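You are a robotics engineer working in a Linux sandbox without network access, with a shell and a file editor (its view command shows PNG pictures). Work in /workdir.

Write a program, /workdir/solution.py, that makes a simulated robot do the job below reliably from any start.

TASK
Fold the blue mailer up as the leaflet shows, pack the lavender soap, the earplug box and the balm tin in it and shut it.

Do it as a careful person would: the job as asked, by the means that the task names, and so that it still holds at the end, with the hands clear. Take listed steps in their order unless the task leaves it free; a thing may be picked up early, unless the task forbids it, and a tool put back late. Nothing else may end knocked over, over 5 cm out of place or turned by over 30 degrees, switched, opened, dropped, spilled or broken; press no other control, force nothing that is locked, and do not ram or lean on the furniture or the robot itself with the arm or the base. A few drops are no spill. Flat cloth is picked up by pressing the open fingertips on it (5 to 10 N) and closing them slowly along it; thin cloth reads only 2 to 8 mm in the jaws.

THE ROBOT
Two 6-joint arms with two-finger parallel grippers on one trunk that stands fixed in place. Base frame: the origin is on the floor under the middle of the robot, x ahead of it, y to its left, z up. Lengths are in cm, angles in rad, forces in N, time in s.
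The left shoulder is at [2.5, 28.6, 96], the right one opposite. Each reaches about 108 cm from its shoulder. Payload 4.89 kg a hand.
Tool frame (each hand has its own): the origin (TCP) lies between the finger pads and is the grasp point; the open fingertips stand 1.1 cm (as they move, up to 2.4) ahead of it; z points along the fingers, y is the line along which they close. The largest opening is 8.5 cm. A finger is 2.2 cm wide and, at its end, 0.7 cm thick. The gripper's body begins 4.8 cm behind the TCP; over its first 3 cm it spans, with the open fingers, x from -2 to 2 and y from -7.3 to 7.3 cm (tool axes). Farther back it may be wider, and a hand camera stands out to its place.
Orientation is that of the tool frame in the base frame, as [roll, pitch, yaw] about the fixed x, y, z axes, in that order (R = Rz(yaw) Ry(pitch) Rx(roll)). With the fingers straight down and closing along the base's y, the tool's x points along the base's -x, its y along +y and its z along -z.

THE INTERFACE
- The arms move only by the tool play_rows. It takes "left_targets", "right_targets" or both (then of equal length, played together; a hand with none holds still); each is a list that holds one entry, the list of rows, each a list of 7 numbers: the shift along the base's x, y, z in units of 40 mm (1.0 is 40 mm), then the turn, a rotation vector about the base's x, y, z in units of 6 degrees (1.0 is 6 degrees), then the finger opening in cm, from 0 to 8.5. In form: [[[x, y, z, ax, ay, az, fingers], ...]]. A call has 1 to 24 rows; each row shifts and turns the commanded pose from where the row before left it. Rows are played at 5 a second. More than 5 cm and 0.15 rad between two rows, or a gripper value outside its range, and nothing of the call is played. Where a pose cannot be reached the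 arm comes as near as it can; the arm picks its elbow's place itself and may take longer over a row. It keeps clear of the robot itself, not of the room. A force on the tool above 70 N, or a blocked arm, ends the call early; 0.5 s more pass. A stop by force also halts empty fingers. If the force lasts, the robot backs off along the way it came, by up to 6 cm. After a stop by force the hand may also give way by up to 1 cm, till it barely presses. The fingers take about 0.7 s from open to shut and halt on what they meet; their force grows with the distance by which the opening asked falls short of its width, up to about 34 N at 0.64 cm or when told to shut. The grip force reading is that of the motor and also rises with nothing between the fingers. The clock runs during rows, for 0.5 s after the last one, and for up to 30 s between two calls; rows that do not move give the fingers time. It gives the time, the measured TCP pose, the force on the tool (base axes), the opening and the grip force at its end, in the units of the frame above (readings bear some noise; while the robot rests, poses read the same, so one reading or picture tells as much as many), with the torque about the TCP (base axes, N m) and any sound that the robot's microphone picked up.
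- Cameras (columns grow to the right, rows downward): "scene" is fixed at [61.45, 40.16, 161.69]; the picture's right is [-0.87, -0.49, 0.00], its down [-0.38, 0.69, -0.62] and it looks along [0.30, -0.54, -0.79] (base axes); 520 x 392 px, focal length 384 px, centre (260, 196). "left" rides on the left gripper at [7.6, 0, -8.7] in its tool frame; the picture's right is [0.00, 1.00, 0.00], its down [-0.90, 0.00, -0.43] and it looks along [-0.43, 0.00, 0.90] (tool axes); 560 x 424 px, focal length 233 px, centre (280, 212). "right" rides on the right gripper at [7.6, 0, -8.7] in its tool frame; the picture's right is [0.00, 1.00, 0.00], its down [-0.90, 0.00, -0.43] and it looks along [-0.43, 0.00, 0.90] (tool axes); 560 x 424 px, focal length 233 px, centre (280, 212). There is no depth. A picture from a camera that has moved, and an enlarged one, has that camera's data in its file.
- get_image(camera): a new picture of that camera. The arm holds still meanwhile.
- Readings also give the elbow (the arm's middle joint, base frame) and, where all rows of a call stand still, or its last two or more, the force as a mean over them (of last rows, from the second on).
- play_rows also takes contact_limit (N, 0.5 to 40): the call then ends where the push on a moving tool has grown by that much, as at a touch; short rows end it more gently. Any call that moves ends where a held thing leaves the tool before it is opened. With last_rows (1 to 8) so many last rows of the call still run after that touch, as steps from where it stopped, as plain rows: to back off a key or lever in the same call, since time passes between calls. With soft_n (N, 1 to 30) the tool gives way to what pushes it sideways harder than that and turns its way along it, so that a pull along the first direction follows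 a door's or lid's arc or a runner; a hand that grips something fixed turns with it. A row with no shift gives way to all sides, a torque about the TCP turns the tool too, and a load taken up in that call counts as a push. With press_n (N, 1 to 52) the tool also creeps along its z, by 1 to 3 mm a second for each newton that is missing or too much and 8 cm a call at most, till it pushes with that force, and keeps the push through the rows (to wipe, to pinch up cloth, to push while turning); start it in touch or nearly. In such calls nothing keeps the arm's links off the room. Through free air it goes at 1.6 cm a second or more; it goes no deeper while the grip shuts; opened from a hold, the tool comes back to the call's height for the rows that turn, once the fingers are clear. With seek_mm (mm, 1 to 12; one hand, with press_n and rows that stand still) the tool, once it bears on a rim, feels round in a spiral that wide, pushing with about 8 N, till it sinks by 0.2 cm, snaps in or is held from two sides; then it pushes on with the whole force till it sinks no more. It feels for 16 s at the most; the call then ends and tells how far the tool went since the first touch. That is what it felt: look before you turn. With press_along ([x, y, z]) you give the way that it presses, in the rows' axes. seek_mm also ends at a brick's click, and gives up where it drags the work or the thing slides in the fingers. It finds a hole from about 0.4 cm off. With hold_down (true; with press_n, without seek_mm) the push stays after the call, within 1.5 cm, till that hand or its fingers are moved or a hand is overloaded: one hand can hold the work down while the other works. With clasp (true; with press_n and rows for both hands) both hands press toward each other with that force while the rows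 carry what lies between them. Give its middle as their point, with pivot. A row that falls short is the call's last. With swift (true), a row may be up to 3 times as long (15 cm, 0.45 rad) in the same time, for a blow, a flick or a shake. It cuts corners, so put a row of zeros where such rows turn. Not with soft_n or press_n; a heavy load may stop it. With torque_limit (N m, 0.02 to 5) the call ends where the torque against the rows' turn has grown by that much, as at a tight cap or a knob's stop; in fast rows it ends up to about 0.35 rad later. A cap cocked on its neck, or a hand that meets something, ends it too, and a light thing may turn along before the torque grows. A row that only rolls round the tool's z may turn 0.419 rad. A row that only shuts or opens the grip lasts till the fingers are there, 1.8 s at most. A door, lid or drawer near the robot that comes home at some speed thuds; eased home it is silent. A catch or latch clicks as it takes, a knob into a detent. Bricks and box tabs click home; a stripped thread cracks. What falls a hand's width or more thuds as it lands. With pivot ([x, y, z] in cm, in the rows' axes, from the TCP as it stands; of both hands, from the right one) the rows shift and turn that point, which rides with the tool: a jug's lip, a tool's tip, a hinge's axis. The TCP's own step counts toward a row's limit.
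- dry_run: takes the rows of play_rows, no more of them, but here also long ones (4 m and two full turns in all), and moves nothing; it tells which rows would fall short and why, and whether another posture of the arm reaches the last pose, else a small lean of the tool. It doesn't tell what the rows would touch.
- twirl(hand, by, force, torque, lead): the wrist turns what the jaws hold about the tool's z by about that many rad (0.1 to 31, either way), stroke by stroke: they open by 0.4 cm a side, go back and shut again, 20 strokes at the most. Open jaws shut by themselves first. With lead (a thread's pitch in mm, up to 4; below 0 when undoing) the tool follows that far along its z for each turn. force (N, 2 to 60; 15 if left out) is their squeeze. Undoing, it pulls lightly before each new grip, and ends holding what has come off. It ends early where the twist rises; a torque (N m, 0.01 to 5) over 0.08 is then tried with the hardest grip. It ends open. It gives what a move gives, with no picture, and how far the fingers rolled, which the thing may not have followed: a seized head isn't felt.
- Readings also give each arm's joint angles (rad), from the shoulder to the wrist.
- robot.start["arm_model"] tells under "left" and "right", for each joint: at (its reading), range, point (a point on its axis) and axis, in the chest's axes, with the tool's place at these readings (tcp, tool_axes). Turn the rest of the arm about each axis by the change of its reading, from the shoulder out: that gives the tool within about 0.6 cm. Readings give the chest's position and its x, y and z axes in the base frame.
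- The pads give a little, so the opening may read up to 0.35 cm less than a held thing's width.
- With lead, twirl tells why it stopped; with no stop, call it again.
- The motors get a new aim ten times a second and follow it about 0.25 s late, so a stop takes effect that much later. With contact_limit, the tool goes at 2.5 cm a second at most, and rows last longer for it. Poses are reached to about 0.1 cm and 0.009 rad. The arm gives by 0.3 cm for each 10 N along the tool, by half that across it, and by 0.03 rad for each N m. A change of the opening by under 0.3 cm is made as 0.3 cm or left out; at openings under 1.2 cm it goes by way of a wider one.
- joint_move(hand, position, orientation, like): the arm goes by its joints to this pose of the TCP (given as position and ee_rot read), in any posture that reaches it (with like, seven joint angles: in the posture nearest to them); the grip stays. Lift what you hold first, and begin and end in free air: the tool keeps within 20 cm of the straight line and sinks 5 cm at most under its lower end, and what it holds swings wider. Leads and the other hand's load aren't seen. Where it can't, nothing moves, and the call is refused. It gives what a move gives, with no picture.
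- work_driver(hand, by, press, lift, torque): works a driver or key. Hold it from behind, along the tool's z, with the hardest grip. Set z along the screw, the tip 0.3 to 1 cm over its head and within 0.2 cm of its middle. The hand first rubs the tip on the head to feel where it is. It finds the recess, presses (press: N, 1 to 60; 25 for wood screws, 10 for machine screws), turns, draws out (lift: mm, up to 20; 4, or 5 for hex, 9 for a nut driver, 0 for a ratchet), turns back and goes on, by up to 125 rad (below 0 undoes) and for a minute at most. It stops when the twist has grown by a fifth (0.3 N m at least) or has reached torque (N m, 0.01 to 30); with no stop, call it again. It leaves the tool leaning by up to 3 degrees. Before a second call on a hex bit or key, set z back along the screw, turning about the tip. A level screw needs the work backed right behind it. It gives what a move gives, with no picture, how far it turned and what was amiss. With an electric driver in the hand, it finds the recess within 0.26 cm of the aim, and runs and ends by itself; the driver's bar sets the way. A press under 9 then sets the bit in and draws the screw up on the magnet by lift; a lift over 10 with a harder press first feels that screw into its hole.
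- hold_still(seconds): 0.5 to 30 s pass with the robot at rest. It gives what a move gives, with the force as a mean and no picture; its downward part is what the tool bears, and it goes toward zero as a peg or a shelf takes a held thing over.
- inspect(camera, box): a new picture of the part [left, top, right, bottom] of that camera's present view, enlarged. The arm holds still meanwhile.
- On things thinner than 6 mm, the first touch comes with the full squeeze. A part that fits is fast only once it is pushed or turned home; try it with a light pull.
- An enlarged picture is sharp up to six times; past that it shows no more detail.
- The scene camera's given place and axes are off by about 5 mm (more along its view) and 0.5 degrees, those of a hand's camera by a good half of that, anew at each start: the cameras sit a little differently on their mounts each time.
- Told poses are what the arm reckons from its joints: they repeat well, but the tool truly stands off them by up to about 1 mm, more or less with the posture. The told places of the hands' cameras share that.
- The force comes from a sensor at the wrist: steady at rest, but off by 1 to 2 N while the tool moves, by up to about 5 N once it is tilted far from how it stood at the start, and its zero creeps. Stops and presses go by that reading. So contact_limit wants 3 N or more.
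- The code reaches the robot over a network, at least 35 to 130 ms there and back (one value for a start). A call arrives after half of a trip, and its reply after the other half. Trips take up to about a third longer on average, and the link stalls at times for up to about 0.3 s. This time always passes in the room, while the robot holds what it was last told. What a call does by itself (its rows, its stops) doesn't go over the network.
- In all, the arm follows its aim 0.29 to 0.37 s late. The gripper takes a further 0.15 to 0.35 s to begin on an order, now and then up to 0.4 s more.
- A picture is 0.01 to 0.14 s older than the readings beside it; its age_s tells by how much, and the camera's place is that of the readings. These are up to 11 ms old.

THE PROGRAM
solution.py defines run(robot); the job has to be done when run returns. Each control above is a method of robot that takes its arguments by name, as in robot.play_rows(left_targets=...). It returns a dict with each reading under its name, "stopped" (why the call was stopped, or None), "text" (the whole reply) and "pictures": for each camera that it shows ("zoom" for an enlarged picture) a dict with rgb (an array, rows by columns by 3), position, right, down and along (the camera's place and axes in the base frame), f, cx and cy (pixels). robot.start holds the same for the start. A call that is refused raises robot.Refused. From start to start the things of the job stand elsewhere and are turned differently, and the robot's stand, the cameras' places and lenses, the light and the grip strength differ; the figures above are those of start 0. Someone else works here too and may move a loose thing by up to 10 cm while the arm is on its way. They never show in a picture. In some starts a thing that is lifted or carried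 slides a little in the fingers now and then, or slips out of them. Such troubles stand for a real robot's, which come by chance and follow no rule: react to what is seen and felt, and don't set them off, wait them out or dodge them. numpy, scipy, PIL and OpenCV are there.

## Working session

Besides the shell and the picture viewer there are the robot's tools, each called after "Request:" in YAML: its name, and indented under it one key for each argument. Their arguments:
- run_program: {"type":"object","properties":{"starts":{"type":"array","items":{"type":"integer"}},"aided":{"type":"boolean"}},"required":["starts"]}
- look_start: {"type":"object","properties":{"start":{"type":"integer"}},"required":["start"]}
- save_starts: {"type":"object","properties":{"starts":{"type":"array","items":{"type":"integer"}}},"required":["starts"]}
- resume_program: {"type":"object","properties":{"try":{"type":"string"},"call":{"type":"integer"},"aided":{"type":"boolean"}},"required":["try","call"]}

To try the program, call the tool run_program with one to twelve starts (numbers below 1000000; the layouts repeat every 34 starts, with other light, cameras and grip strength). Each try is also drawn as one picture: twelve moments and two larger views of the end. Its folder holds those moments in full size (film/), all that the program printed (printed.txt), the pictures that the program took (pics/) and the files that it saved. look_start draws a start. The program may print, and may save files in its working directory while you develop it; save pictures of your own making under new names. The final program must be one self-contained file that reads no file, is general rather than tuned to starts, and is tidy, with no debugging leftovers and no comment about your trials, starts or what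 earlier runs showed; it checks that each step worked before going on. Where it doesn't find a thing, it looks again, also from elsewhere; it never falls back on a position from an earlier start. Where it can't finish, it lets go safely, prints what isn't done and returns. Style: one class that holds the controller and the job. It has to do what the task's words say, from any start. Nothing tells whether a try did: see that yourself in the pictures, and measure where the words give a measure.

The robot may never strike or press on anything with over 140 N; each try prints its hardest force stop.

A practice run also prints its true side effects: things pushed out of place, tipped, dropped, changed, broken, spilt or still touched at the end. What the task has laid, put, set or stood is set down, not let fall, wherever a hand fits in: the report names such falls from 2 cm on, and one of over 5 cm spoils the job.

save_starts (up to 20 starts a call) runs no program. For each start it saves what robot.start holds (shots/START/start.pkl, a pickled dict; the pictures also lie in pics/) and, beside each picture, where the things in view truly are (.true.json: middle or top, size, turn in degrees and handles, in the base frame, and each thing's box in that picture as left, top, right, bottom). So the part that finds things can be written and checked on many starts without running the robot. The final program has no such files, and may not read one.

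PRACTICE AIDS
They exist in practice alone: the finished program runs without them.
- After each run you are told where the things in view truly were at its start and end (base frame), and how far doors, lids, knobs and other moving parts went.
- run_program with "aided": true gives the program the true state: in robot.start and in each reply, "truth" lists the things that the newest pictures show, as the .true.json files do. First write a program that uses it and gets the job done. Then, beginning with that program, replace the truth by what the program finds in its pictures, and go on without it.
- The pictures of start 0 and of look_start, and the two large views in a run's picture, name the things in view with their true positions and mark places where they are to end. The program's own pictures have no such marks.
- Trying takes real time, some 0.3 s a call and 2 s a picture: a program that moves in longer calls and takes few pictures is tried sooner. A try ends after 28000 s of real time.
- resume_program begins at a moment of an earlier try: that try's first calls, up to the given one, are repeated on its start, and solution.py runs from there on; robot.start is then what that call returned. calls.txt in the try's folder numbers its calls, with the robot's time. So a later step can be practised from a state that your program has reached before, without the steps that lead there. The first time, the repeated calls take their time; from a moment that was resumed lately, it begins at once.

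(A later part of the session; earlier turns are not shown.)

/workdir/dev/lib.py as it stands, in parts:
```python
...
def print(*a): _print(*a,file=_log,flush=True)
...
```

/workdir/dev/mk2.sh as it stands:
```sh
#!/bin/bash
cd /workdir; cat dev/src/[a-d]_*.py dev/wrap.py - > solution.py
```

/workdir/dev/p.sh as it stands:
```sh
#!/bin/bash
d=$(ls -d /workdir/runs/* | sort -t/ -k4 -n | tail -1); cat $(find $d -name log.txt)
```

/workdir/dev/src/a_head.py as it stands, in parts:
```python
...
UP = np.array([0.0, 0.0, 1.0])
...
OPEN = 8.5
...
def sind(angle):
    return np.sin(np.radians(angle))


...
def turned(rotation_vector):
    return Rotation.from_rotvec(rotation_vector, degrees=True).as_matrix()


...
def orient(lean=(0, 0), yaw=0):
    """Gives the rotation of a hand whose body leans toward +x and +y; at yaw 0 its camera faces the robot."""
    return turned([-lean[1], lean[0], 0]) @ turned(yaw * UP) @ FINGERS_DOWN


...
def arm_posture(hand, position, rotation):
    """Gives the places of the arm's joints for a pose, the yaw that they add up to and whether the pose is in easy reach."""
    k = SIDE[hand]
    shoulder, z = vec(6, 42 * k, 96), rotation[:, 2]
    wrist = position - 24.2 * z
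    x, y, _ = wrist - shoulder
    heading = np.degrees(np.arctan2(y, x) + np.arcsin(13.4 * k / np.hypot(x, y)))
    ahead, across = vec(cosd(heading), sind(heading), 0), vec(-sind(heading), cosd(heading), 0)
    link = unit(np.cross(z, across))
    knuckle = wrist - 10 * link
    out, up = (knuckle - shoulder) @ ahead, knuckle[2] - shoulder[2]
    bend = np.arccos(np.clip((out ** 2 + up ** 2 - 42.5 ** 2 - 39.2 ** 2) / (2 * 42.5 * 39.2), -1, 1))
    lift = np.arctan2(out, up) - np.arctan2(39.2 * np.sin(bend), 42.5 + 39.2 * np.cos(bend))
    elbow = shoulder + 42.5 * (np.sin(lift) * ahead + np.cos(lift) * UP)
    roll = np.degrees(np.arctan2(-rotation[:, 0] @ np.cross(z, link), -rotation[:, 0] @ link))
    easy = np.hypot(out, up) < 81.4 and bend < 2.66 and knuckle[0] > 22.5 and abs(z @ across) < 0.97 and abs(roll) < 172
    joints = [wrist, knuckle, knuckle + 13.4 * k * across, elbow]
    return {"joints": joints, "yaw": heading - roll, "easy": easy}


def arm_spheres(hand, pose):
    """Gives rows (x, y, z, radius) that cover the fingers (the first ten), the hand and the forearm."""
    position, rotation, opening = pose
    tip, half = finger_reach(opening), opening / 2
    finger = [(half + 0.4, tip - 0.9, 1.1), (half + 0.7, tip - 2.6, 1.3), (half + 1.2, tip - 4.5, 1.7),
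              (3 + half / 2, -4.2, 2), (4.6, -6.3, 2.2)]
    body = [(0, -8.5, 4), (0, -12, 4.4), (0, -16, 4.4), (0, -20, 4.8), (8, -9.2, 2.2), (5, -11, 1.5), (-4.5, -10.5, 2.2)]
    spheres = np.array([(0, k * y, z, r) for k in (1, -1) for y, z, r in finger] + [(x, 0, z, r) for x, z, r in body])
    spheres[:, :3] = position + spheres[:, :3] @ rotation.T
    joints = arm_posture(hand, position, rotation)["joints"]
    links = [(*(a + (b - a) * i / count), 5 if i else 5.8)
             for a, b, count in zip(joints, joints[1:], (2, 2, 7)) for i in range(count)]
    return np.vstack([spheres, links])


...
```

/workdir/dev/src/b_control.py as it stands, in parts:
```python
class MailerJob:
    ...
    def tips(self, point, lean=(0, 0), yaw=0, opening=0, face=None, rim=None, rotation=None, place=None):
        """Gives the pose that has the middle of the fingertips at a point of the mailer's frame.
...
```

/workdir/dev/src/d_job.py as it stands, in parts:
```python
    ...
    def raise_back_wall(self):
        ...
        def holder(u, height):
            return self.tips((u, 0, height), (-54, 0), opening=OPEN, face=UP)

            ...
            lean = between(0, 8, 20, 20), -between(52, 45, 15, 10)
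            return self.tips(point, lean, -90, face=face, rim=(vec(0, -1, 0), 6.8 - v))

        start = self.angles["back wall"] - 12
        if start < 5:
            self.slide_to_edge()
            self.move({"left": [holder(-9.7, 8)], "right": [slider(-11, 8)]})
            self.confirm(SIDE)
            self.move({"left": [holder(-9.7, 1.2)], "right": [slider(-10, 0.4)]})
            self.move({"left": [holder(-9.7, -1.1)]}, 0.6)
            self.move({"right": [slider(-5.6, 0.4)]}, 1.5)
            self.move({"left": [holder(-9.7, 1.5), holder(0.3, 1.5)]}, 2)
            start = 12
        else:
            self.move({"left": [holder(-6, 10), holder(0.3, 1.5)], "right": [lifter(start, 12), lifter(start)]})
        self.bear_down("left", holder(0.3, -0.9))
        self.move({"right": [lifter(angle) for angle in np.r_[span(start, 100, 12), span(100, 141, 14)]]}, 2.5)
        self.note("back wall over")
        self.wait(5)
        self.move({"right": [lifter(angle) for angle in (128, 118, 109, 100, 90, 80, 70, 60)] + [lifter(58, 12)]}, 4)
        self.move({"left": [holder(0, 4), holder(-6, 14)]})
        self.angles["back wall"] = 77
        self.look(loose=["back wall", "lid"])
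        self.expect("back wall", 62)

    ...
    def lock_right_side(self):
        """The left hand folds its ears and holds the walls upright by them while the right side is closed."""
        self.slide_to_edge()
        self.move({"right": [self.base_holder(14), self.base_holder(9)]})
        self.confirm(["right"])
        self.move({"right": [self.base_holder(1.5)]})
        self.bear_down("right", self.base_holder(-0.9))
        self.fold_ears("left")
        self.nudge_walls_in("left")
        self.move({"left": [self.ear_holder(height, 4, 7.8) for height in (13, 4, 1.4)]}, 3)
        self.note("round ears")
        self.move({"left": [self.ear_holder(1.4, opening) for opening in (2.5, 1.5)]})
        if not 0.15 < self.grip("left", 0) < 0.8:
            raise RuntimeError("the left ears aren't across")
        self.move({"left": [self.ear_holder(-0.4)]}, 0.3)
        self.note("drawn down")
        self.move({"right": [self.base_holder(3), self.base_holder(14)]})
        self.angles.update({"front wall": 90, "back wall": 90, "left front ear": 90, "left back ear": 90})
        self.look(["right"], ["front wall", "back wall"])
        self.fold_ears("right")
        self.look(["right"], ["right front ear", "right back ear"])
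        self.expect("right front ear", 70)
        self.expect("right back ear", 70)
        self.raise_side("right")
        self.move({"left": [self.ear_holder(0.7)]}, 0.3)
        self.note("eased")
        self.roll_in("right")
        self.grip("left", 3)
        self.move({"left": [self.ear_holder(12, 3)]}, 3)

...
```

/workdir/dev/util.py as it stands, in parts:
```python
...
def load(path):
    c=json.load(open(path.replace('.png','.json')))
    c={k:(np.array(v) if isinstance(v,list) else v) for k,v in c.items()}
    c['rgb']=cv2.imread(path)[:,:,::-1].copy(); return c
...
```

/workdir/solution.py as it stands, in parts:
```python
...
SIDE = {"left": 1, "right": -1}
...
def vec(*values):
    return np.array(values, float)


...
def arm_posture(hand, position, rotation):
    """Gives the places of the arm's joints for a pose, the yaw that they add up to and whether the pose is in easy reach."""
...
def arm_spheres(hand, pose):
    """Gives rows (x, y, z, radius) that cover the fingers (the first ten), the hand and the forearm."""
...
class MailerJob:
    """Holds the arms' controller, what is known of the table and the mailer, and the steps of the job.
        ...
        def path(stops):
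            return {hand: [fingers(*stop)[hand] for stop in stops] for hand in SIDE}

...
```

```bash
cd /workdir && dev/p.sh | cut -c1-700; cat dev/reach.py
```

```text
[ 60.2 -33.    0. ] [0.25, 0.428, 0.0, 1.831, 2.592, 0.656, 1.983] [-0.845, 0.489, 0.0, 1.417, 1.086, 1.0, 0.464]
"""whole job against a robot that only follows the rows: reach, table, hand gap, goods clearance"""
import sys,os; sys.path.insert(0,'/workdir/dev')
os.makedirs('/tmp/fk',exist_ok=True); os.chdir('/tmp/fk')
from fake2 import *
import solution as S, traceback
class T(S.Dev):
    def picture(s,c): return None
    def search(s,*a):
        if not hasattr(s,'found'): s.place=s.true_place(); s.found=1
    def fit(s,*a,**k): return 1
    def scan(s,*a): pass
    def mounted(s,p,m): return p
    def confirm(s,h): pass
    def note(s,*a): pass
    def call(s,c,**k): return S.MailerJob.call(s,c,**k)
    def find_edge(s,p): s.edge=s.E
    def find_good(s,name,*a,**k):
        t=s.truth[name]; return S.vec(*t['centre'][:2],S.wrap(t['yaw'],180))
    def holds_good(s,h): return True
    def grasp_for(s,n):
        g=super().grasp_for(n); s.info+=' %s%d/%d/%.0f'%(g['hand'][0],g['yaw'],g['lean'],g['width']); return g
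    def in_tray(s,n,h): super().in_tray(n,h); return True
    def bear_down(s,h,p): s.move({h:[p]},0.5)
    def grip(s,h,o):
        super().grip(h,o); s.reading[h+'_gripper_width']=0.7 if o==0 else o+0.4; return s.width(h)
    def take_wall(s,h):
        super().take_wall(h); s.reading[h+'_gripper_width']=0.9
    def roll_in(s,h):
        super().roll_in(h); s.reading[h+'_gripper_width']=0.9
    def move(s,*a,**k): return super().move(*a,**k)+'click'
    def check_clear(s,poses):
        where=[f.name+':'+str(f.lineno) for f in traceback.extract_stack() if f.filename.endswith('solution.py')][-2]
        try: super().check_clear(poses)
        except RuntimeError as e: s.err.setdefault((where,str(e)),0)
        if any(f.name in('pick','lay_in') for f in traceback.extract_stack()): return
        for h,p in poses.items():
            C=S.arm_spheres(h,p)
            for n,g in s.goods.items():
                d=np.hypot([S.box_gap(c[None,:2],g,S.GOODS[n]['size']) for c in C[:17]],np.maximum(C[:17,2]-76.7,0))-C[:17,3] if np.linalg.norm(p[0][:2]-g[:2])<25 and p[0][2]<86 else np.ones(1)
                if d.min()<0.3: s.err.setdefault((where,'near '+n),0)
    def free_place(s,inset,*a):
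        g=super().free_place(inset,*a)
        if inset>5: s.info+=' pack %.0f'%g[1]; return g
        G=np.array([q[:2] for q in s.goods.values()])
        cl=lambda p:np.linalg.norm((p[:2]+S.RIMS[:,1:3]@S.turned(p[2]*S.UP)[:2,:2].T)[:,None]-G[None],axis=2).min()
        s.info='start %s goal %s clear %.1f -> %.1f'%(s.place,g,cl(s.place),min(cl(s.place+(g-s.place)*t) for t in np.linspace(0.1,1.1,11)))
        return g
EDGE=json.load(open('/workdir/dev/edges.json')) if os.path.exists('/workdir/dev/edges.json') else {}
if sys.argv[1:2]==['sweep']:
  for a in sys.argv[2:]:
    E,y,*r=map(float,a.split(',')); s=T(Fake(4)); s.E=s.edge=E; s.err={}; s.info=''; s.place=S.vec(E+3.1,y,0); s.free_place=lambda i,*a:S.vec(E+i,y,0)
    for i,(_,step,_) in enumerate(s.steps()):
        if i==8: s.move_tray_back(); s.place+=r or 0; s.move_tray_back=lambda:0
        if i in(0,5,6,7): continue
        try: step()
        except RuntimeError as e: s.err['raised',str(e)]=0
    print(a,[f'{a} {b}' for a,b in s.err],flush=True)
  sys.exit()
for n in map(int,sys.argv[1:] or range(34)):
    for E in ([EDGE[str(n)]] if str(n) in EDGE else (57,62)):
        s=T(Fake(n)); s.E=E; s.err={}
        for _,step,_ in s.steps():
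            try: step()
            except RuntimeError as e: s.err['raised',str(e)]=0
        print(n,E,s.info,'t=%.0f'%s.reading['t'],[f'{a} {b}' for a,b in s.err],flush=True)
```

```bash
cd /workdir && python3 - <<'P'
import pickle
d=pickle.load(open('/workdir/shots/11/start.pkl','rb'))
m=d['arm_model']; 
print(m['right'] if not isinstance(m['right'],dict) else {k:(v if not isinstance(v,dict) else v) for k,v in m['right'].items()})
P
sed -i "/for h,j in s.robot.start/,+1d" /tmp/main.py; dev/mk2.sh < /tmp/main.py; tail -14 solution.py | cut -c1-150
```

```text
{'at': [-0.38816, -0.2618, 0.0, 2.10033, 1.83923, 1.57027, -0.38781], 'range': [[-2.96706, 2.96706], [-1.65806, 1.95477], [0.0, 0.0], [0.03491, 2.86234], [-1.15192, 4.76475], [-2.96706, 2.96706], [-3.05433, 3.05433]], 'point': [[6.0, -42.0, 0.0], [11.22, -29.23, 0.0], [11.22, -29.23, 0.0], [-3.92, -37.19, 41.05], [31.07, -51.5, 30.68], [35.88, -39.74, 30.68], [45.15, -43.53, 20.69]], 'axis': [[0.0, 0.0, 1.0], [0.3785, 0.9256, 0.0], [0.0, 0.0, 0.0], [0.3785, 0.9256, 0.0], [-0.3785, -0.9256, 0.0], [-0.9256, 0.3785, -0.0007], [0.0009, 0.0003, -1.0]], 'slides': [False, False, False, False, False, False, False], 'tcp': [45.16, -43.52, 6.48], 'tool_axes': [[-1.0, 0.0004, -0.0009], [0.0004, 1.0, 0.0003], [0.0009, 0.0003, -1.0]]}
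            finally: s.note('  push')
def run(robot):
    s=Dev(robot)
    s.place=vec(*[60.2046, -33.0, 0.0]); s.edge=57.10460588823225; s.angles={'base': 0.0, 'front wall': 0.0, 'back wall': 0.0, 'lid': 0.0, 'flap': 0.0
    s.mounts={h:vec(*m) for h,m in {'left': [0.0773, 0.1617, -0.4709, -0.0282, 0.0913, -0.1315], 'right': [0.1116, -0.0822, 0.2838, 0.1205, -0.3498, 0
    s.goods={h:vec(*m) for h,m in {'lavender soap': [74.5993, -5.7291, -17.2559], 'earplug box': [77.2018, 2.6999, -17.126], 'balm tin': [73.9282, -70
    def holder(u, height):
        return s.tips((u, 0, height), (-54, 0), opening=OPEN, face=UP)
    def slider(v, height):
        return s.tips((26, v, height), (0, -52), -90, face=UP)
    log(s.place, s.reading['left_joint angles'], s.reading['right_joint angles'])
    log(arm_posture('left',*holder(-9.7,8)[:2]), arm_posture('right',*slider(-11,8)[:2]))
    try: s.move({"left": [holder(-9.7, 8)], "right": [slider(-11, 8)]})
    except RuntimeError as e: log(s.reading['text'])
```

Request:
resume_program:
  try: "037_start11"
  call: 32

```text
start 11: the program ran to its end; ended at 52 s after 1 calls; force stops 0; side effects: none; picture: runs/040_start11/film.png
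truly, at the start (base frame, cm): blue mailer middle [72.5, -37.4, 74.1], turned -41.0 degrees; lavender soap middle [74.5, -5.7, 75.8], turned -17.0 degrees; blue mailer inside top [72.8, -37.1, 74.3], turned -41.0 degrees; earplug box middle [77.1, 2.7, 75.7], turned -17.0 degrees; balm tin middle [73.9, -70.7, 75.7], turned -139.0 degrees; blue mailer left front ear middle [59.0, -37.3, 74.1], turned to -0.0 degrees (shut 90.0, open 0.0); blue mailer front wall middle [66.6, -44.2, 74.1], turned to 0.0 degrees (shut 90.0, open 0.0); blue mailer left wall top middle [60.2, -26.6, 74.2], turned to 0.0 degrees (shut 90.0, open 0.0); blue mailer left inner wall middle [57.1, -24.0, 74.2], turned to -0.0 degrees (shut 90.0, open 0.0); blue mailer left outer wall middle [63.4, -29.4, 74.2], turned to 0.0 degrees (shut 90.0, open 0.0); blue mailer right front ear middle [74.4, -50.9, 74.1], turned to -0.0 degrees (shut 90.0, open 0.0); blue mailer left back ear middle [70.6, -24.0, 74.1], turned to 0.0 degrees (shut 90.0, open 0.0)
truly, at the end (base frame, cm): blue mailer middle [60.1, -33.3, 74.2], turned -89.0 degrees; lavender soap middle [74.5, -5.7, 75.8], turned -17.0 degrees; blue mailer inside top [60.5, -33.3, 74.3], turned -89.0 degrees; earplug box middle [77.1, 2.7, 75.7], turned -17.0 degrees; balm tin middle [73.9, -70.7, 75.7], turned -139.0 degrees; blue mailer front wall middle [51.2, -33.4, 74.2], turned to 0.0 degrees (shut 90.0, open 0.0); blue mailer left front ear middle [51.2, -23.1, 74.2], turned to 0.0 degrees (shut 90.0, open 0.0); blue mailer right lid wing middle [78.0, -43.1, 74.2], turned to 0.0 degrees (shut 90.0, open 0.0); blue mailer left outer wall middle [60.0, -21.1, 74.2], turned to 0.0 degrees (shut 90.0, open 0.0); blue mailer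 right front ear middle [51.4, -43.7, 74.2], turned to 0.0 degrees (shut 90.0, open 0.0); blue mailer right back ear middle [69.1, -43.5, 74.2], turned to 0.0 degrees (shut 90.0, open 0.0); blue mailer left wall top middle [59.9, -16.9, 74.2], turned to 0.1 degrees (shut 90.0, open 0.0); blue mailer tuck flap middle [86.4, -33.0, 74.2], turned to 0.0 degrees (shut 90.0, open 0.0); blue mailer lid middle [78.0, -33.1, 74.1], turned to 0.0 degrees (shut 90.0, open 0.0); blue mailer right outer wall middle [60.3, -45.5, 74.2], turned to 0.0 degrees (shut 90.0, open 0.0); blue mailer back wall middle [69.2, -33.2, 74.2], turned to -0.0 degrees (shut 90.0, open 0.0)
truly, parts that move: blue mailer left front ear turns from 90 (shut) to 0 (open) degrees: -0 at the start, -0 to -0 on the way, 0 at the end; blue mailer front wall turns from 90 (shut) to 0 (open) degrees: 0 at the start, 0 to 0 on the way, 0 at the end; blue mailer left wall top turns from 90 (shut) to 0 (open) degrees: 0 at the start, 0 to 0.1 on the way, 0.1 at the end; blue mailer left inner wall turns from 90 (shut) to 0 (open) degrees: -0 at the start, -0 to -0 on the way, -0 at the end; blue mailer left outer wall turns from 90 (shut) to 0 (open) degrees: 0 at the start, 0 to 0 on the way, 0 at the end; blue mailer right front ear turns from 90 (shut) to 0 (open) degrees: -0 at the start, -0 to -0 on the way, 0 at the end; blue mailer left back ear turns from 90 (shut) to 0 (open) degrees: 0 at the start, 0 to 0 on the way, 0 at the end; blue mailer right inner wall turns from 90 (shut) to 0 (open) degrees: 0.3 at the start, 0.3 to 0.3 on the way, 0.3 at the end
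```

```bash
cd /workdir && dev/p.sh | cut -c1-700
```

```text
[ 60.2 -33.    0. ] [0.25, 0.428, 0.0, 1.831, 2.592, 0.656, 1.983] [-0.845, 0.489, 0.0, 1.417, 1.086, 1.0, 0.464]
{'joints': [array([ 30.04, -33.  ,  97.76]), array([ 26.13, -25.52,  92.39]), array([ 38.01, -19.32,  92.39]), array([ 23.43,   8.62, 115.7 ])], 'yaw': np.float64(-14.043579326178268), 'easy': np.True_} {'joints': [array([ 86.2 , -64.96,  99.24]), array([ 78.26, -61.22, 104.03]), array([ 72.55, -73.34, 104.03]), array([ 39.22, -57.64, 117.41])], 'yaw': np.float64(-77.80365218284918), 'easy': np.True_}
   #1 stopped in row 19 (left hand): the arm was blocked (arm near the other arm); the commanded pose is now the measured one 
t: 52.2
left_position: [50.69, -29.55, 85.43]
left_ee_rot: [-2.791, 0.764, -2.803]
left_ft_force: [0.7, -0.9, 2.9]
left_torque: [0.15, 0.42, 0.09]
left_gripper_width: 8.51
left_grip_force: 0.0
left_joint angles: [1.014, 0.942, 0.0, 1.318, 2.871, 2.166, 1.018]
left_elbow: [23.61, 12.4, 121.02]
right_position: [82.57, -47.82, 86.2]
right_ee_rot: [3.141, -0.918, 1.567]
right_ft_force: [-0.5, -1.4, -1.1]
right_torque: [0.14, -0.05, -0.07]
right_gripper_width: 0.0
right_grip_force: 29.3
right_joint angles: [-0.483, 0.948, 0.0, 1.009, 1.412, 0.789, 0.862]
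right_elbow: [36.91, -57.4, 120.8]
left joints allow a turn about the tool's z of: [4.014, -1.92]
right joints allow a turn about the tool's z of: [2.094, -3.84]
chest position: [0.01, -0.02, 95.99]
chest axes: [[1.0, 0.0001, -0.0001], [-0.0001, 1.0, 0.0003], [0.0001, -0.0003, 1.0]]
stops so far: 1
stopped in row 19 (left hand): the arm was blocked (arm near the other arm); the commanded pose is now the measured one
```

```bash
cd /workdir
cat > /tmp/seg.py <<'P'
import sys; sys.path.insert(0,'/workdir'); import os; os.chdir('/tmp')
import solution as S, numpy as np
from scipy.spatial.transform import Rotation as R
def chain(h,p,r):
    a=S.arm_posture(h,np.array(p),r); w,k,k2,e=a['joints']; kk=S.SIDE[h]
    sh=S.vec(6,42*kk,96); off=k2-k
    return {'hand':(np.array(p),w),'w1':(w,k),'w2':(k,k2),'fore':(k2,e),'fore2':(k,e-off),'upper':(sh,e),'upper2':(sh-off,e-off)}
def d(a,b):
    t=np.linspace(0,1,40)[:,None]; A=a[0]+(a[1]-a[0])*t; B=b[0]+(b[1]-b[0])*t
    return np.linalg.norm(A[:,None]-B[None],axis=2).min()
L=chain('left',[50.69,-29.55,85.43],R.from_euler('xyz',[-2.791,0.764,-2.803]).as_matrix())
Rr=chain('right',[82.57,-47.82,86.2],R.from_euler('xyz',[3.141,-0.918,1.567]).as_matrix())
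print({k:np.round(v,1).tolist() for k,v in L.items()}); print({k:np.round(v,1).tolist() for k,v in Rr.items()})
print(sorted((round(d(a,b),1),i,j) for i,a in L.items() for j,b in Rr.items())[:6])
P
python3 /tmp/seg.py; cat dev/edges.json | head -c 600; echo; echo 'def run(robot): Dev(robot).go()' | dev/mk2.sh; timeout 560 python3 dev/reach.py 2>&1 | cut -c1-210
```

```text
{'hand': [[50.7, -29.6, 85.4], [33.1, -26.9, 101.8]], 'w1': [[33.1, -26.9, 101.8], [28.8, -20.0, 96.1]], 'w2': [[28.8, -20.0, 96.1], [40.2, -12.9, 96.1]], 'fore': [[40.2, -12.9, 96.1], [24.2, 12.8, 121.0]], 'fore2': [[28.8, -20.0, 96.1], [12.8, 5.7, 121.0]], 'upper': [[6.0, 42.0, 96.0], [24.2, 12.8, 121.0]], 'upper2': [[-5.4, 34.9, 96.0], [12.8, 5.7, 121.0]]}
{'hand': [[82.6, -47.8, 86.2], [82.5, -67.0, 100.9]], 'w1': [[82.5, -67.0, 100.9], [74.9, -63.1, 106.1]], 'w2': [[74.9, -63.1, 106.1], [68.7, -74.9, 106.1]], 'fore': [[68.7, -74.9, 106.1], [36.5, -58.0, 120.8]], 'fore2': [[74.9, -63.1, 106.1], [42.8, -46.2, 120.8]], 'upper': [[6.0, -42.0, 96.0], [36.5, -58.0, 120.8]], 'upper2': [[12.2, -30.1, 96.0], [42.8, -46.2, 120.8]]}
[(np.float64(13.6), 'hand', 'upper2'), (np.float64(13.6), 'w1', 'upper2'), (np.float64(17.6), 'fore2', 'upper2'), (np.float64(17.6), 'w2', 'upper2'), (np.float64(26.5), 'hand', 'upper'), (np.float64(26.5), 'w1', 'upper')]
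{"0": 62, "1": 57, "2": 57, "3": 57, "4": 57, "5": 57, "6": 57, "7": 62, "8": 62, "9": 62, "10": 57, "11": 57, "12": 62, "13": 57, "14": 57, "15": 62, "16": 62, "17": 57, "18": 57, "19": 57, "20": 57, "21": 62, "22": 62, "23": 62, "24": 62, "25": 57, "26": 62, "27": 57, "28": 57, "29": 57, "30": 57, "31": 57, "32": 62, "33": 62}
0 62 start [ 73.2 -20.7  31. ] goal [ 65.1 -19.    0. ] clear 11.8 -> 7.8 pack -4 l-72/10/5 l-72/10/4 r0/10/4 t=508 []
1 57 start [71.5 -6.  -8. ] goal [60.1 -4.   0. ] clear 8.0 -> 8.3 pack -4 l-84/10/5 l-84/10/4 r0/10/4 t=508 []
2 57 start [ 72.2 -11.5   6. ] goal [60.1 -4.   0. ] clear 8.1 -> 9.0 pack -4 l-26/10/5 l-26/10/4 r0/10/4 t=502 []
3 57 start [74.8 -8.2 15. ] goal [ 60.1 -13.    0. ] clear 5.8 -> 5.9 pack -4 l-73/10/5 l-73/10/4 r0/10/4 t=507 []
4 57 start [73.1 -2.4  9. ] goal [60.1 -4.   0. ] clear 7.1 -> 7.8 pack -4 l64/10/5 l64/10/4 r0/10/4 t=500 []
5 57 start [72.2 -3.7 22. ] goal [60.1 -4.   0. ] clear 10.7 -> 10.9 pack -4 l26/10/5 l26/10/4 r0/10/4 t=499 []
6 57 start [ 74.3   1.9 -34. ] goal [60.1 -4.   0. ] clear 8.5 -> 5.4 pack -4 l84/10/5 l84/10/4 r0/10/4 t=501 []
7 62 start [ 72.3 -20.1  25. ] goal [ 65.1 -11.    0. ] clear 6.1 -> 6.2 pack -4 l14/10/5 l14/15/4 r0/10/4 t=502 []
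8 62 start [ 71.5 -20.1  11. ] goal [ 65.1 -16.    0. ] clear 9.4 -> 7.9 pack -4 l-37/10/5 l-37/10/4 r0/10/4 t=505 []
9 62 start [ 75.1 -15.3  12. ] goal [ 65.1 -14.    0. ] clear 7.4 -> 7.4 pack -4 l88/10/5 l88/10/4 r0/10/4 t=503 []
10 57 start [ 75.1 -12.1 -44. ] goal [ 60.1 -15.    0. ] clear 13.2 -> 6.4 pack -4 l-4/10/5 l-4/10/4 r0/10/4 t=503 []
11 57 start [ 72.5 -37.4  49. ] goal [ 60.1 -33.    0. ] clear 7.7 -> 7.7 pack -21 l-17/10/5 l-17/10/4 r0/10/4 t=504 []
12 62 start [ 74.  -15.3  30. ] goal [ 65.1 -12.    0. ] clear 7.3 -> 7.6 pack -4 l-45/10/5 l-45/10/4 r0/10/4 t=505 []
13 57 start [ 73.4   0.  -23. ] goal [60.1 -4.   0. ] clear 5.8 -> 5.9 pack -4 l78/10/5 l78/10/4 r0/10/4 t=501 []
14 57 start [71. -6. -3.] goal [60.1 -4.   0. ] clear 10.0 -> 10.7 pack -4 l-24/10/5 l-24/10/4 r0/10/4 t=502 []
15 62 start [ 76.1 -18.8 -40. ] goal [ 65.1 -17.    0. ] clear 9.5 -> 6.8 pack -4 l-24/10/5 l-24/10/4 r0/10/4 t=503 []
16 62 start [ 74.2 -20.5 -35. ] goal [ 65.1 -16.    0. ] clear 7.9 -> 7.9 pack -4 l19/10/5 l19/10/4 r0/10/4 t=502 []
17 57 start [74.7 -5.5 16. ] goal [60.1 -4.   0. ] clear 10.7 -> 11.3 pack -4 l86/10/5 l86/10/4 r0/10/4 t=501 []
18 57 start [70.  -8.3 -1. ] goal [60.1 -8.   0. ] clear 6.0 -> 6.1 pack -4 l15/10/5 l15/10/4 r0/10/4 t=500 []
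19 57 start [ 72.9  -3.  -15. ] goal [60.1 -4.   0. ] clear 7.6 -> 8.0 pack -4 l51/10/5 l51/10/4 r0/10/4 t=500 []
20 57 start [73.8 -1.8  2. ] goal [60.1 -4.   0. ] clear 6.4 -> 6.6 pack -4 l-73/10/5 l-73/10/4 r0/10/4 t=506 []
21 62 start [ 72.4 -20.4  12. ] goal [65.1 -9.   0. ] clear 9.4 -> 8.7 pack -4 l-60/10/5 l-60/10/4 r0/10/4 t=506 []
22 62 start [ 73.7 -18.7   8. ] goal [65.1 -9.   0. ] clear 9.0 -> 6.2 pack -4 l-72/10/5 l-72/10/4 r0/10/4 t=507 []
23 62 start [ 75.9 -14.5 -25. ] goal [ 65.1 -24.    0. ] clear 8.7 -> 4.3 pack -7 l-10/10/5 l-10/10/4 r0/10/4 t=501 []
24 62 start [ 73.  -18.8  15. ] goal [ 65.1 -11.    0. ] clear 12.3 -> 9.0 pack -4 l-41/10/5 l-41/10/4 r0/10/4 t=505 []
25 57 start [74.  -4.5  6. ] goal [60.1 -4.   0. ] clear 8.2 -> 7.4 pack -4 l-16/10/5 l-16/10/4 r0/10/4 t=502 []
26 62 start [ 74.5 -19.3 -18. ] goal [65.1 -6.   0. ] clear 13.1 -> 7.7 pack -4 l71/10/5 l71/10/4 r0/10/4 t=502 []
27 57 start [74.  -5.6  1. ] goal [60.1 -4.   0. ] clear 8.7 -> 7.3 pack -4 l-8/10/5 l-8/10/4 r0/10/4 t=501 []
28 57 start [ 75.6  -5.3 -28. ] goal [60.1 -4.   0. ] clear 9.4 -> 9.2 pack -4 l72/10/5 l72/10/4 r0/10/4 t=501 []
29 57 start [ 70.  -35.2 -21. ] goal [ 60.1 -27.    0. ] clear 6.6 -> 6.7 pack -4 r-30/10/5 l-30/10/4 r0/10/4 t=506 []
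30 57 start [ 75.1  -6.1 -22. ] goal [60.1 -4.   0. ] clear 8.8 -> 7.9 pack -4 l-4/10/5 l-4/10/4 r0/10/4 t=501 []
31 57 start [74.3  1.3 18. ] goal [60.1 -4.   0. ] clear 7.2 -> 8.0 pack -4 l-85/10/5 l-85/10/4 r0/10/4 t=509 []
32 62 start [ 71.5 -18.6  -4. ] goal [ 65.1 -13.    0. ] clear 8.7 -> 7.6 pack -4 l-63/10/5 l-63/10/4 r0/10/4 t=507 []
33 62 start [ 74.3 -21.5  14. ] goal [65.1 -9.   0. ] clear 11.2 -> 6.3 pack -4 l-19/10/7 l71/10/4 r0/10/4 t=503 []
```

```bash
cd /workdir && python3 - <<'P'
s=open('dev/src/a_head.py').read()
s=s.replace('''    joints = [wrist, knuckle, knuckle + 13.4 * k * across, elbow]
    return {"joints": joints, "yaw": heading - roll, "easy": easy}''','''    aside = 13.4 * k * across
    return {"forearm": [wrist, knuckle, knuckle + aside, elbow], "upper arm": [shoulder - aside, elbow - aside],
            "yaw": heading - roll, "easy": easy}''')
s=s.replace('''    """Gives rows (x, y, z, radius) that cover the fingers (the first ten), the hand and the forearm."""''','''    """Gives rows (x, y, z, radius) that cover the fingers (the first ten), the hand and the arm."""''')
s=s.replace('''    joints = arm_posture(hand, position, rotation)["joints"]
    links = [(*(a + (b - a) * i / count), 5 if i else 5.8)
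             for a, b, count in zip(joints, joints[1:], (2, 2, 7)) for i in range(count)]
    return np.vstack([spheres, links])''','''    posture = arm_posture(hand, position, rotation)
    joints = posture["forearm"]
    forearm = [(*(a + (b - a) * i / count), 5 if i else 5.8)
               for a, b, count in zip(joints, joints[1:], (2, 2, 7)) for i in range(count)]
    upper_arm = [(*point, 9.5) for point in np.linspace(*posture["upper arm"], 8)]
    return np.vstack([spheres, forearm, upper_arm])''')
open('dev/src/a_head.py','w').write(s)
P
grep -n '"joints"' dev/src/*.py; echo 'def run(robot): Dev(robot).go()' | dev/mk2.sh; timeout 560 python3 dev/reach.py sweep 57,-34 57,-30 57,-27 57,-24 57,-15 57,4 62,-34 62,-28 62,4 2>&1 | cut -c1-700
```

```text
57,-34 ['raise_back_wall:725 the arms would meet', 'raise_back_wall:727 the arms would meet', 'raise_back_wall:728 the arms would meet', 'raise_back_wall:730 the arms would meet', 'raise_back_wall:739 the arms would meet', 'pictures_from:448 the arms would meet']
57,-30 ['raise_back_wall:725 the arms would meet', 'raise_back_wall:727 the arms would meet', 'raise_back_wall:728 the arms would meet', 'raise_back_wall:730 the arms would meet', 'raise_back_wall:739 the arms would meet', 'pictures_from:448 the arms would meet']
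57,-27 ['raise_back_wall:725 the arms would meet', 'raise_back_wall:727 the arms would meet', 'raise_back_wall:739 the arms would meet']
57,-24 ['raise_back_wall:725 the arms would meet']
57,-15 []
57,4 []
62,-34 ['raise_back_wall:725 the arms would meet', 'raise_back_wall:727 the arms would meet', 'raise_back_wall:728 the arms would meet', 'raise_back_wall:730 the arms would meet', 'raise_back_wall:739 the arms would meet', 'pictures_from:448 the arms would meet', "crease_flap:1096 the left arm can't reach there", "crease_flap:1097 the left arm can't reach there", "crease_flap:1098 the left arm can't reach there", "crease_flap:1101 the left arm can't reach there", "pictures_from:448 the left arm can't reach there"]
62,-28 ['raise_back_wall:725 the arms would meet', 'raise_back_wall:727 the arms would meet']
62,4 []
```

```bash
cd /workdir && python3 - <<'P'
s=open('dev/src/d_job.py').read()
s=s.replace('''        def holder(u, height):
            return self.tips((u, 0, height), (-54, 0), opening=OPEN, face=UP)
''','''        def holder(height):
            return self.tips((0.3, 0, height), (-54, 0), opening=OPEN, face=UP)

        def tipper(height):
            swing = np.clip(-1.6 * (self.place[1] + 16), 0, 28)  # keeps the wrist off the other arm
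            rotation = turned(-swing * UP) @ orient((-54, 0))
            return self.tips((-9.7 - 3 * sind(swing), 0, height), opening=OPEN, face=UP, rotation=rotation)
''')
s=s.replace('holder(-9.7, 8)','tipper(8)').replace('holder(-9.7, 1.2)','tipper(1.2)').replace('holder(-9.7, -1.1)','tipper(-1.1)')
s=s.replace('[holder(-9.7, 1.5), holder(0.3, 1.5)]','[tipper(1.5), holder(1.5)]').replace('[holder(-6, 10), holder(0.3, 1.5)]','[tipper(10), holder(1.5)]')
s=s.replace('holder(0.3, -0.9)','holder(-0.9)').replace('[holder(0, 4), holder(-6, 14)]','[holder(4), tipper(10)]')
open('dev/src/d_job.py','w').write(s)
P
echo 'def run(robot): Dev(robot).go()' | dev/mk2.sh; timeout 560 python3 dev/reach.py sweep 57,-34 57,-30 57,-27 57,-24 57,-20 57,-15 57,4 62,-28 2>&1 | cut -c1-700
```

```text
57,-34 ['raise_back_wall:730 the arms would meet']
57,-30 []
57,-27 []
57,-24 []
57,-20 []
57,-15 []
57,4 []
62,-28 []
```

```bash
cd /workdir && sed -n 728,736p solution.py; cat > /tmp/d.py <<'P'
import sys; sys.path.insert(0,'/workdir'); import os; os.chdir('/tmp')
import solution as S, numpy as np
from solution import *
s=S.MailerJob.__new__(S.MailerJob); s.table=74
for y in(-27,-30,-33,-34):
  s.place=vec(60.1,y,0)
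  for name,L in (('tip8',lambda sw:s.tips((-9.7-3*sind(sw),0,8),opening=OPEN,face=UP,rotation=turned(-sw*UP)@orient((-54,0)))),('hold1.5',lambda sw:s.tips((0.3,0,1.5),(-54,0),opening=OPEN,face=UP)),('old',lambda sw:s.tips((-9.7,0,8),(-54,0),opening=OPEN,face=UP))):
    sw=np.clip(-1.6*(y+16),0,28)
    a=arm_spheres('left',L(sw))[:,None]; b=arm_spheres('right',s.tips((26,-11,8 if name!='hold1.5' else 0.4),(0,-52),-90,face=UP))[None]
    print(y,name,round(np.min(np.linalg.norm((a-b)[...,:3],axis=2)-(a+b)[...,3]),1),end=' | ')
  print()
P
python3 /tmp/d.py
```

```text
        if start < 5:
            self.slide_to_edge()
            self.move({"left": [tipper(8)], "right": [slider(-11, 8)]})
            self.confirm(SIDE)
            self.move({"left": [tipper(1.2)], "right": [slider(-10, 0.4)]})
            self.move({"left": [tipper(-1.1)]}, 0.6)
            self.move({"right": [slider(-5.6, 0.4)]}, 1.5)
            self.move({"left": [tipper(1.5), holder(1.5)]}, 2)
            start = 12
-27 tip8 1.1 | -27 hold1.5 5.6 | -27 old -2.9 | 
-30 tip8 0.4 | -30 hold1.5 4.3 | -30 old -4.6 | 
-33 tip8 -0.2 | -33 hold1.5 3.0 | -33 old -6.1 | 
-34 tip8 -0.7 | -34 hold1.5 2.6 | -34 old -6.5 | 
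```

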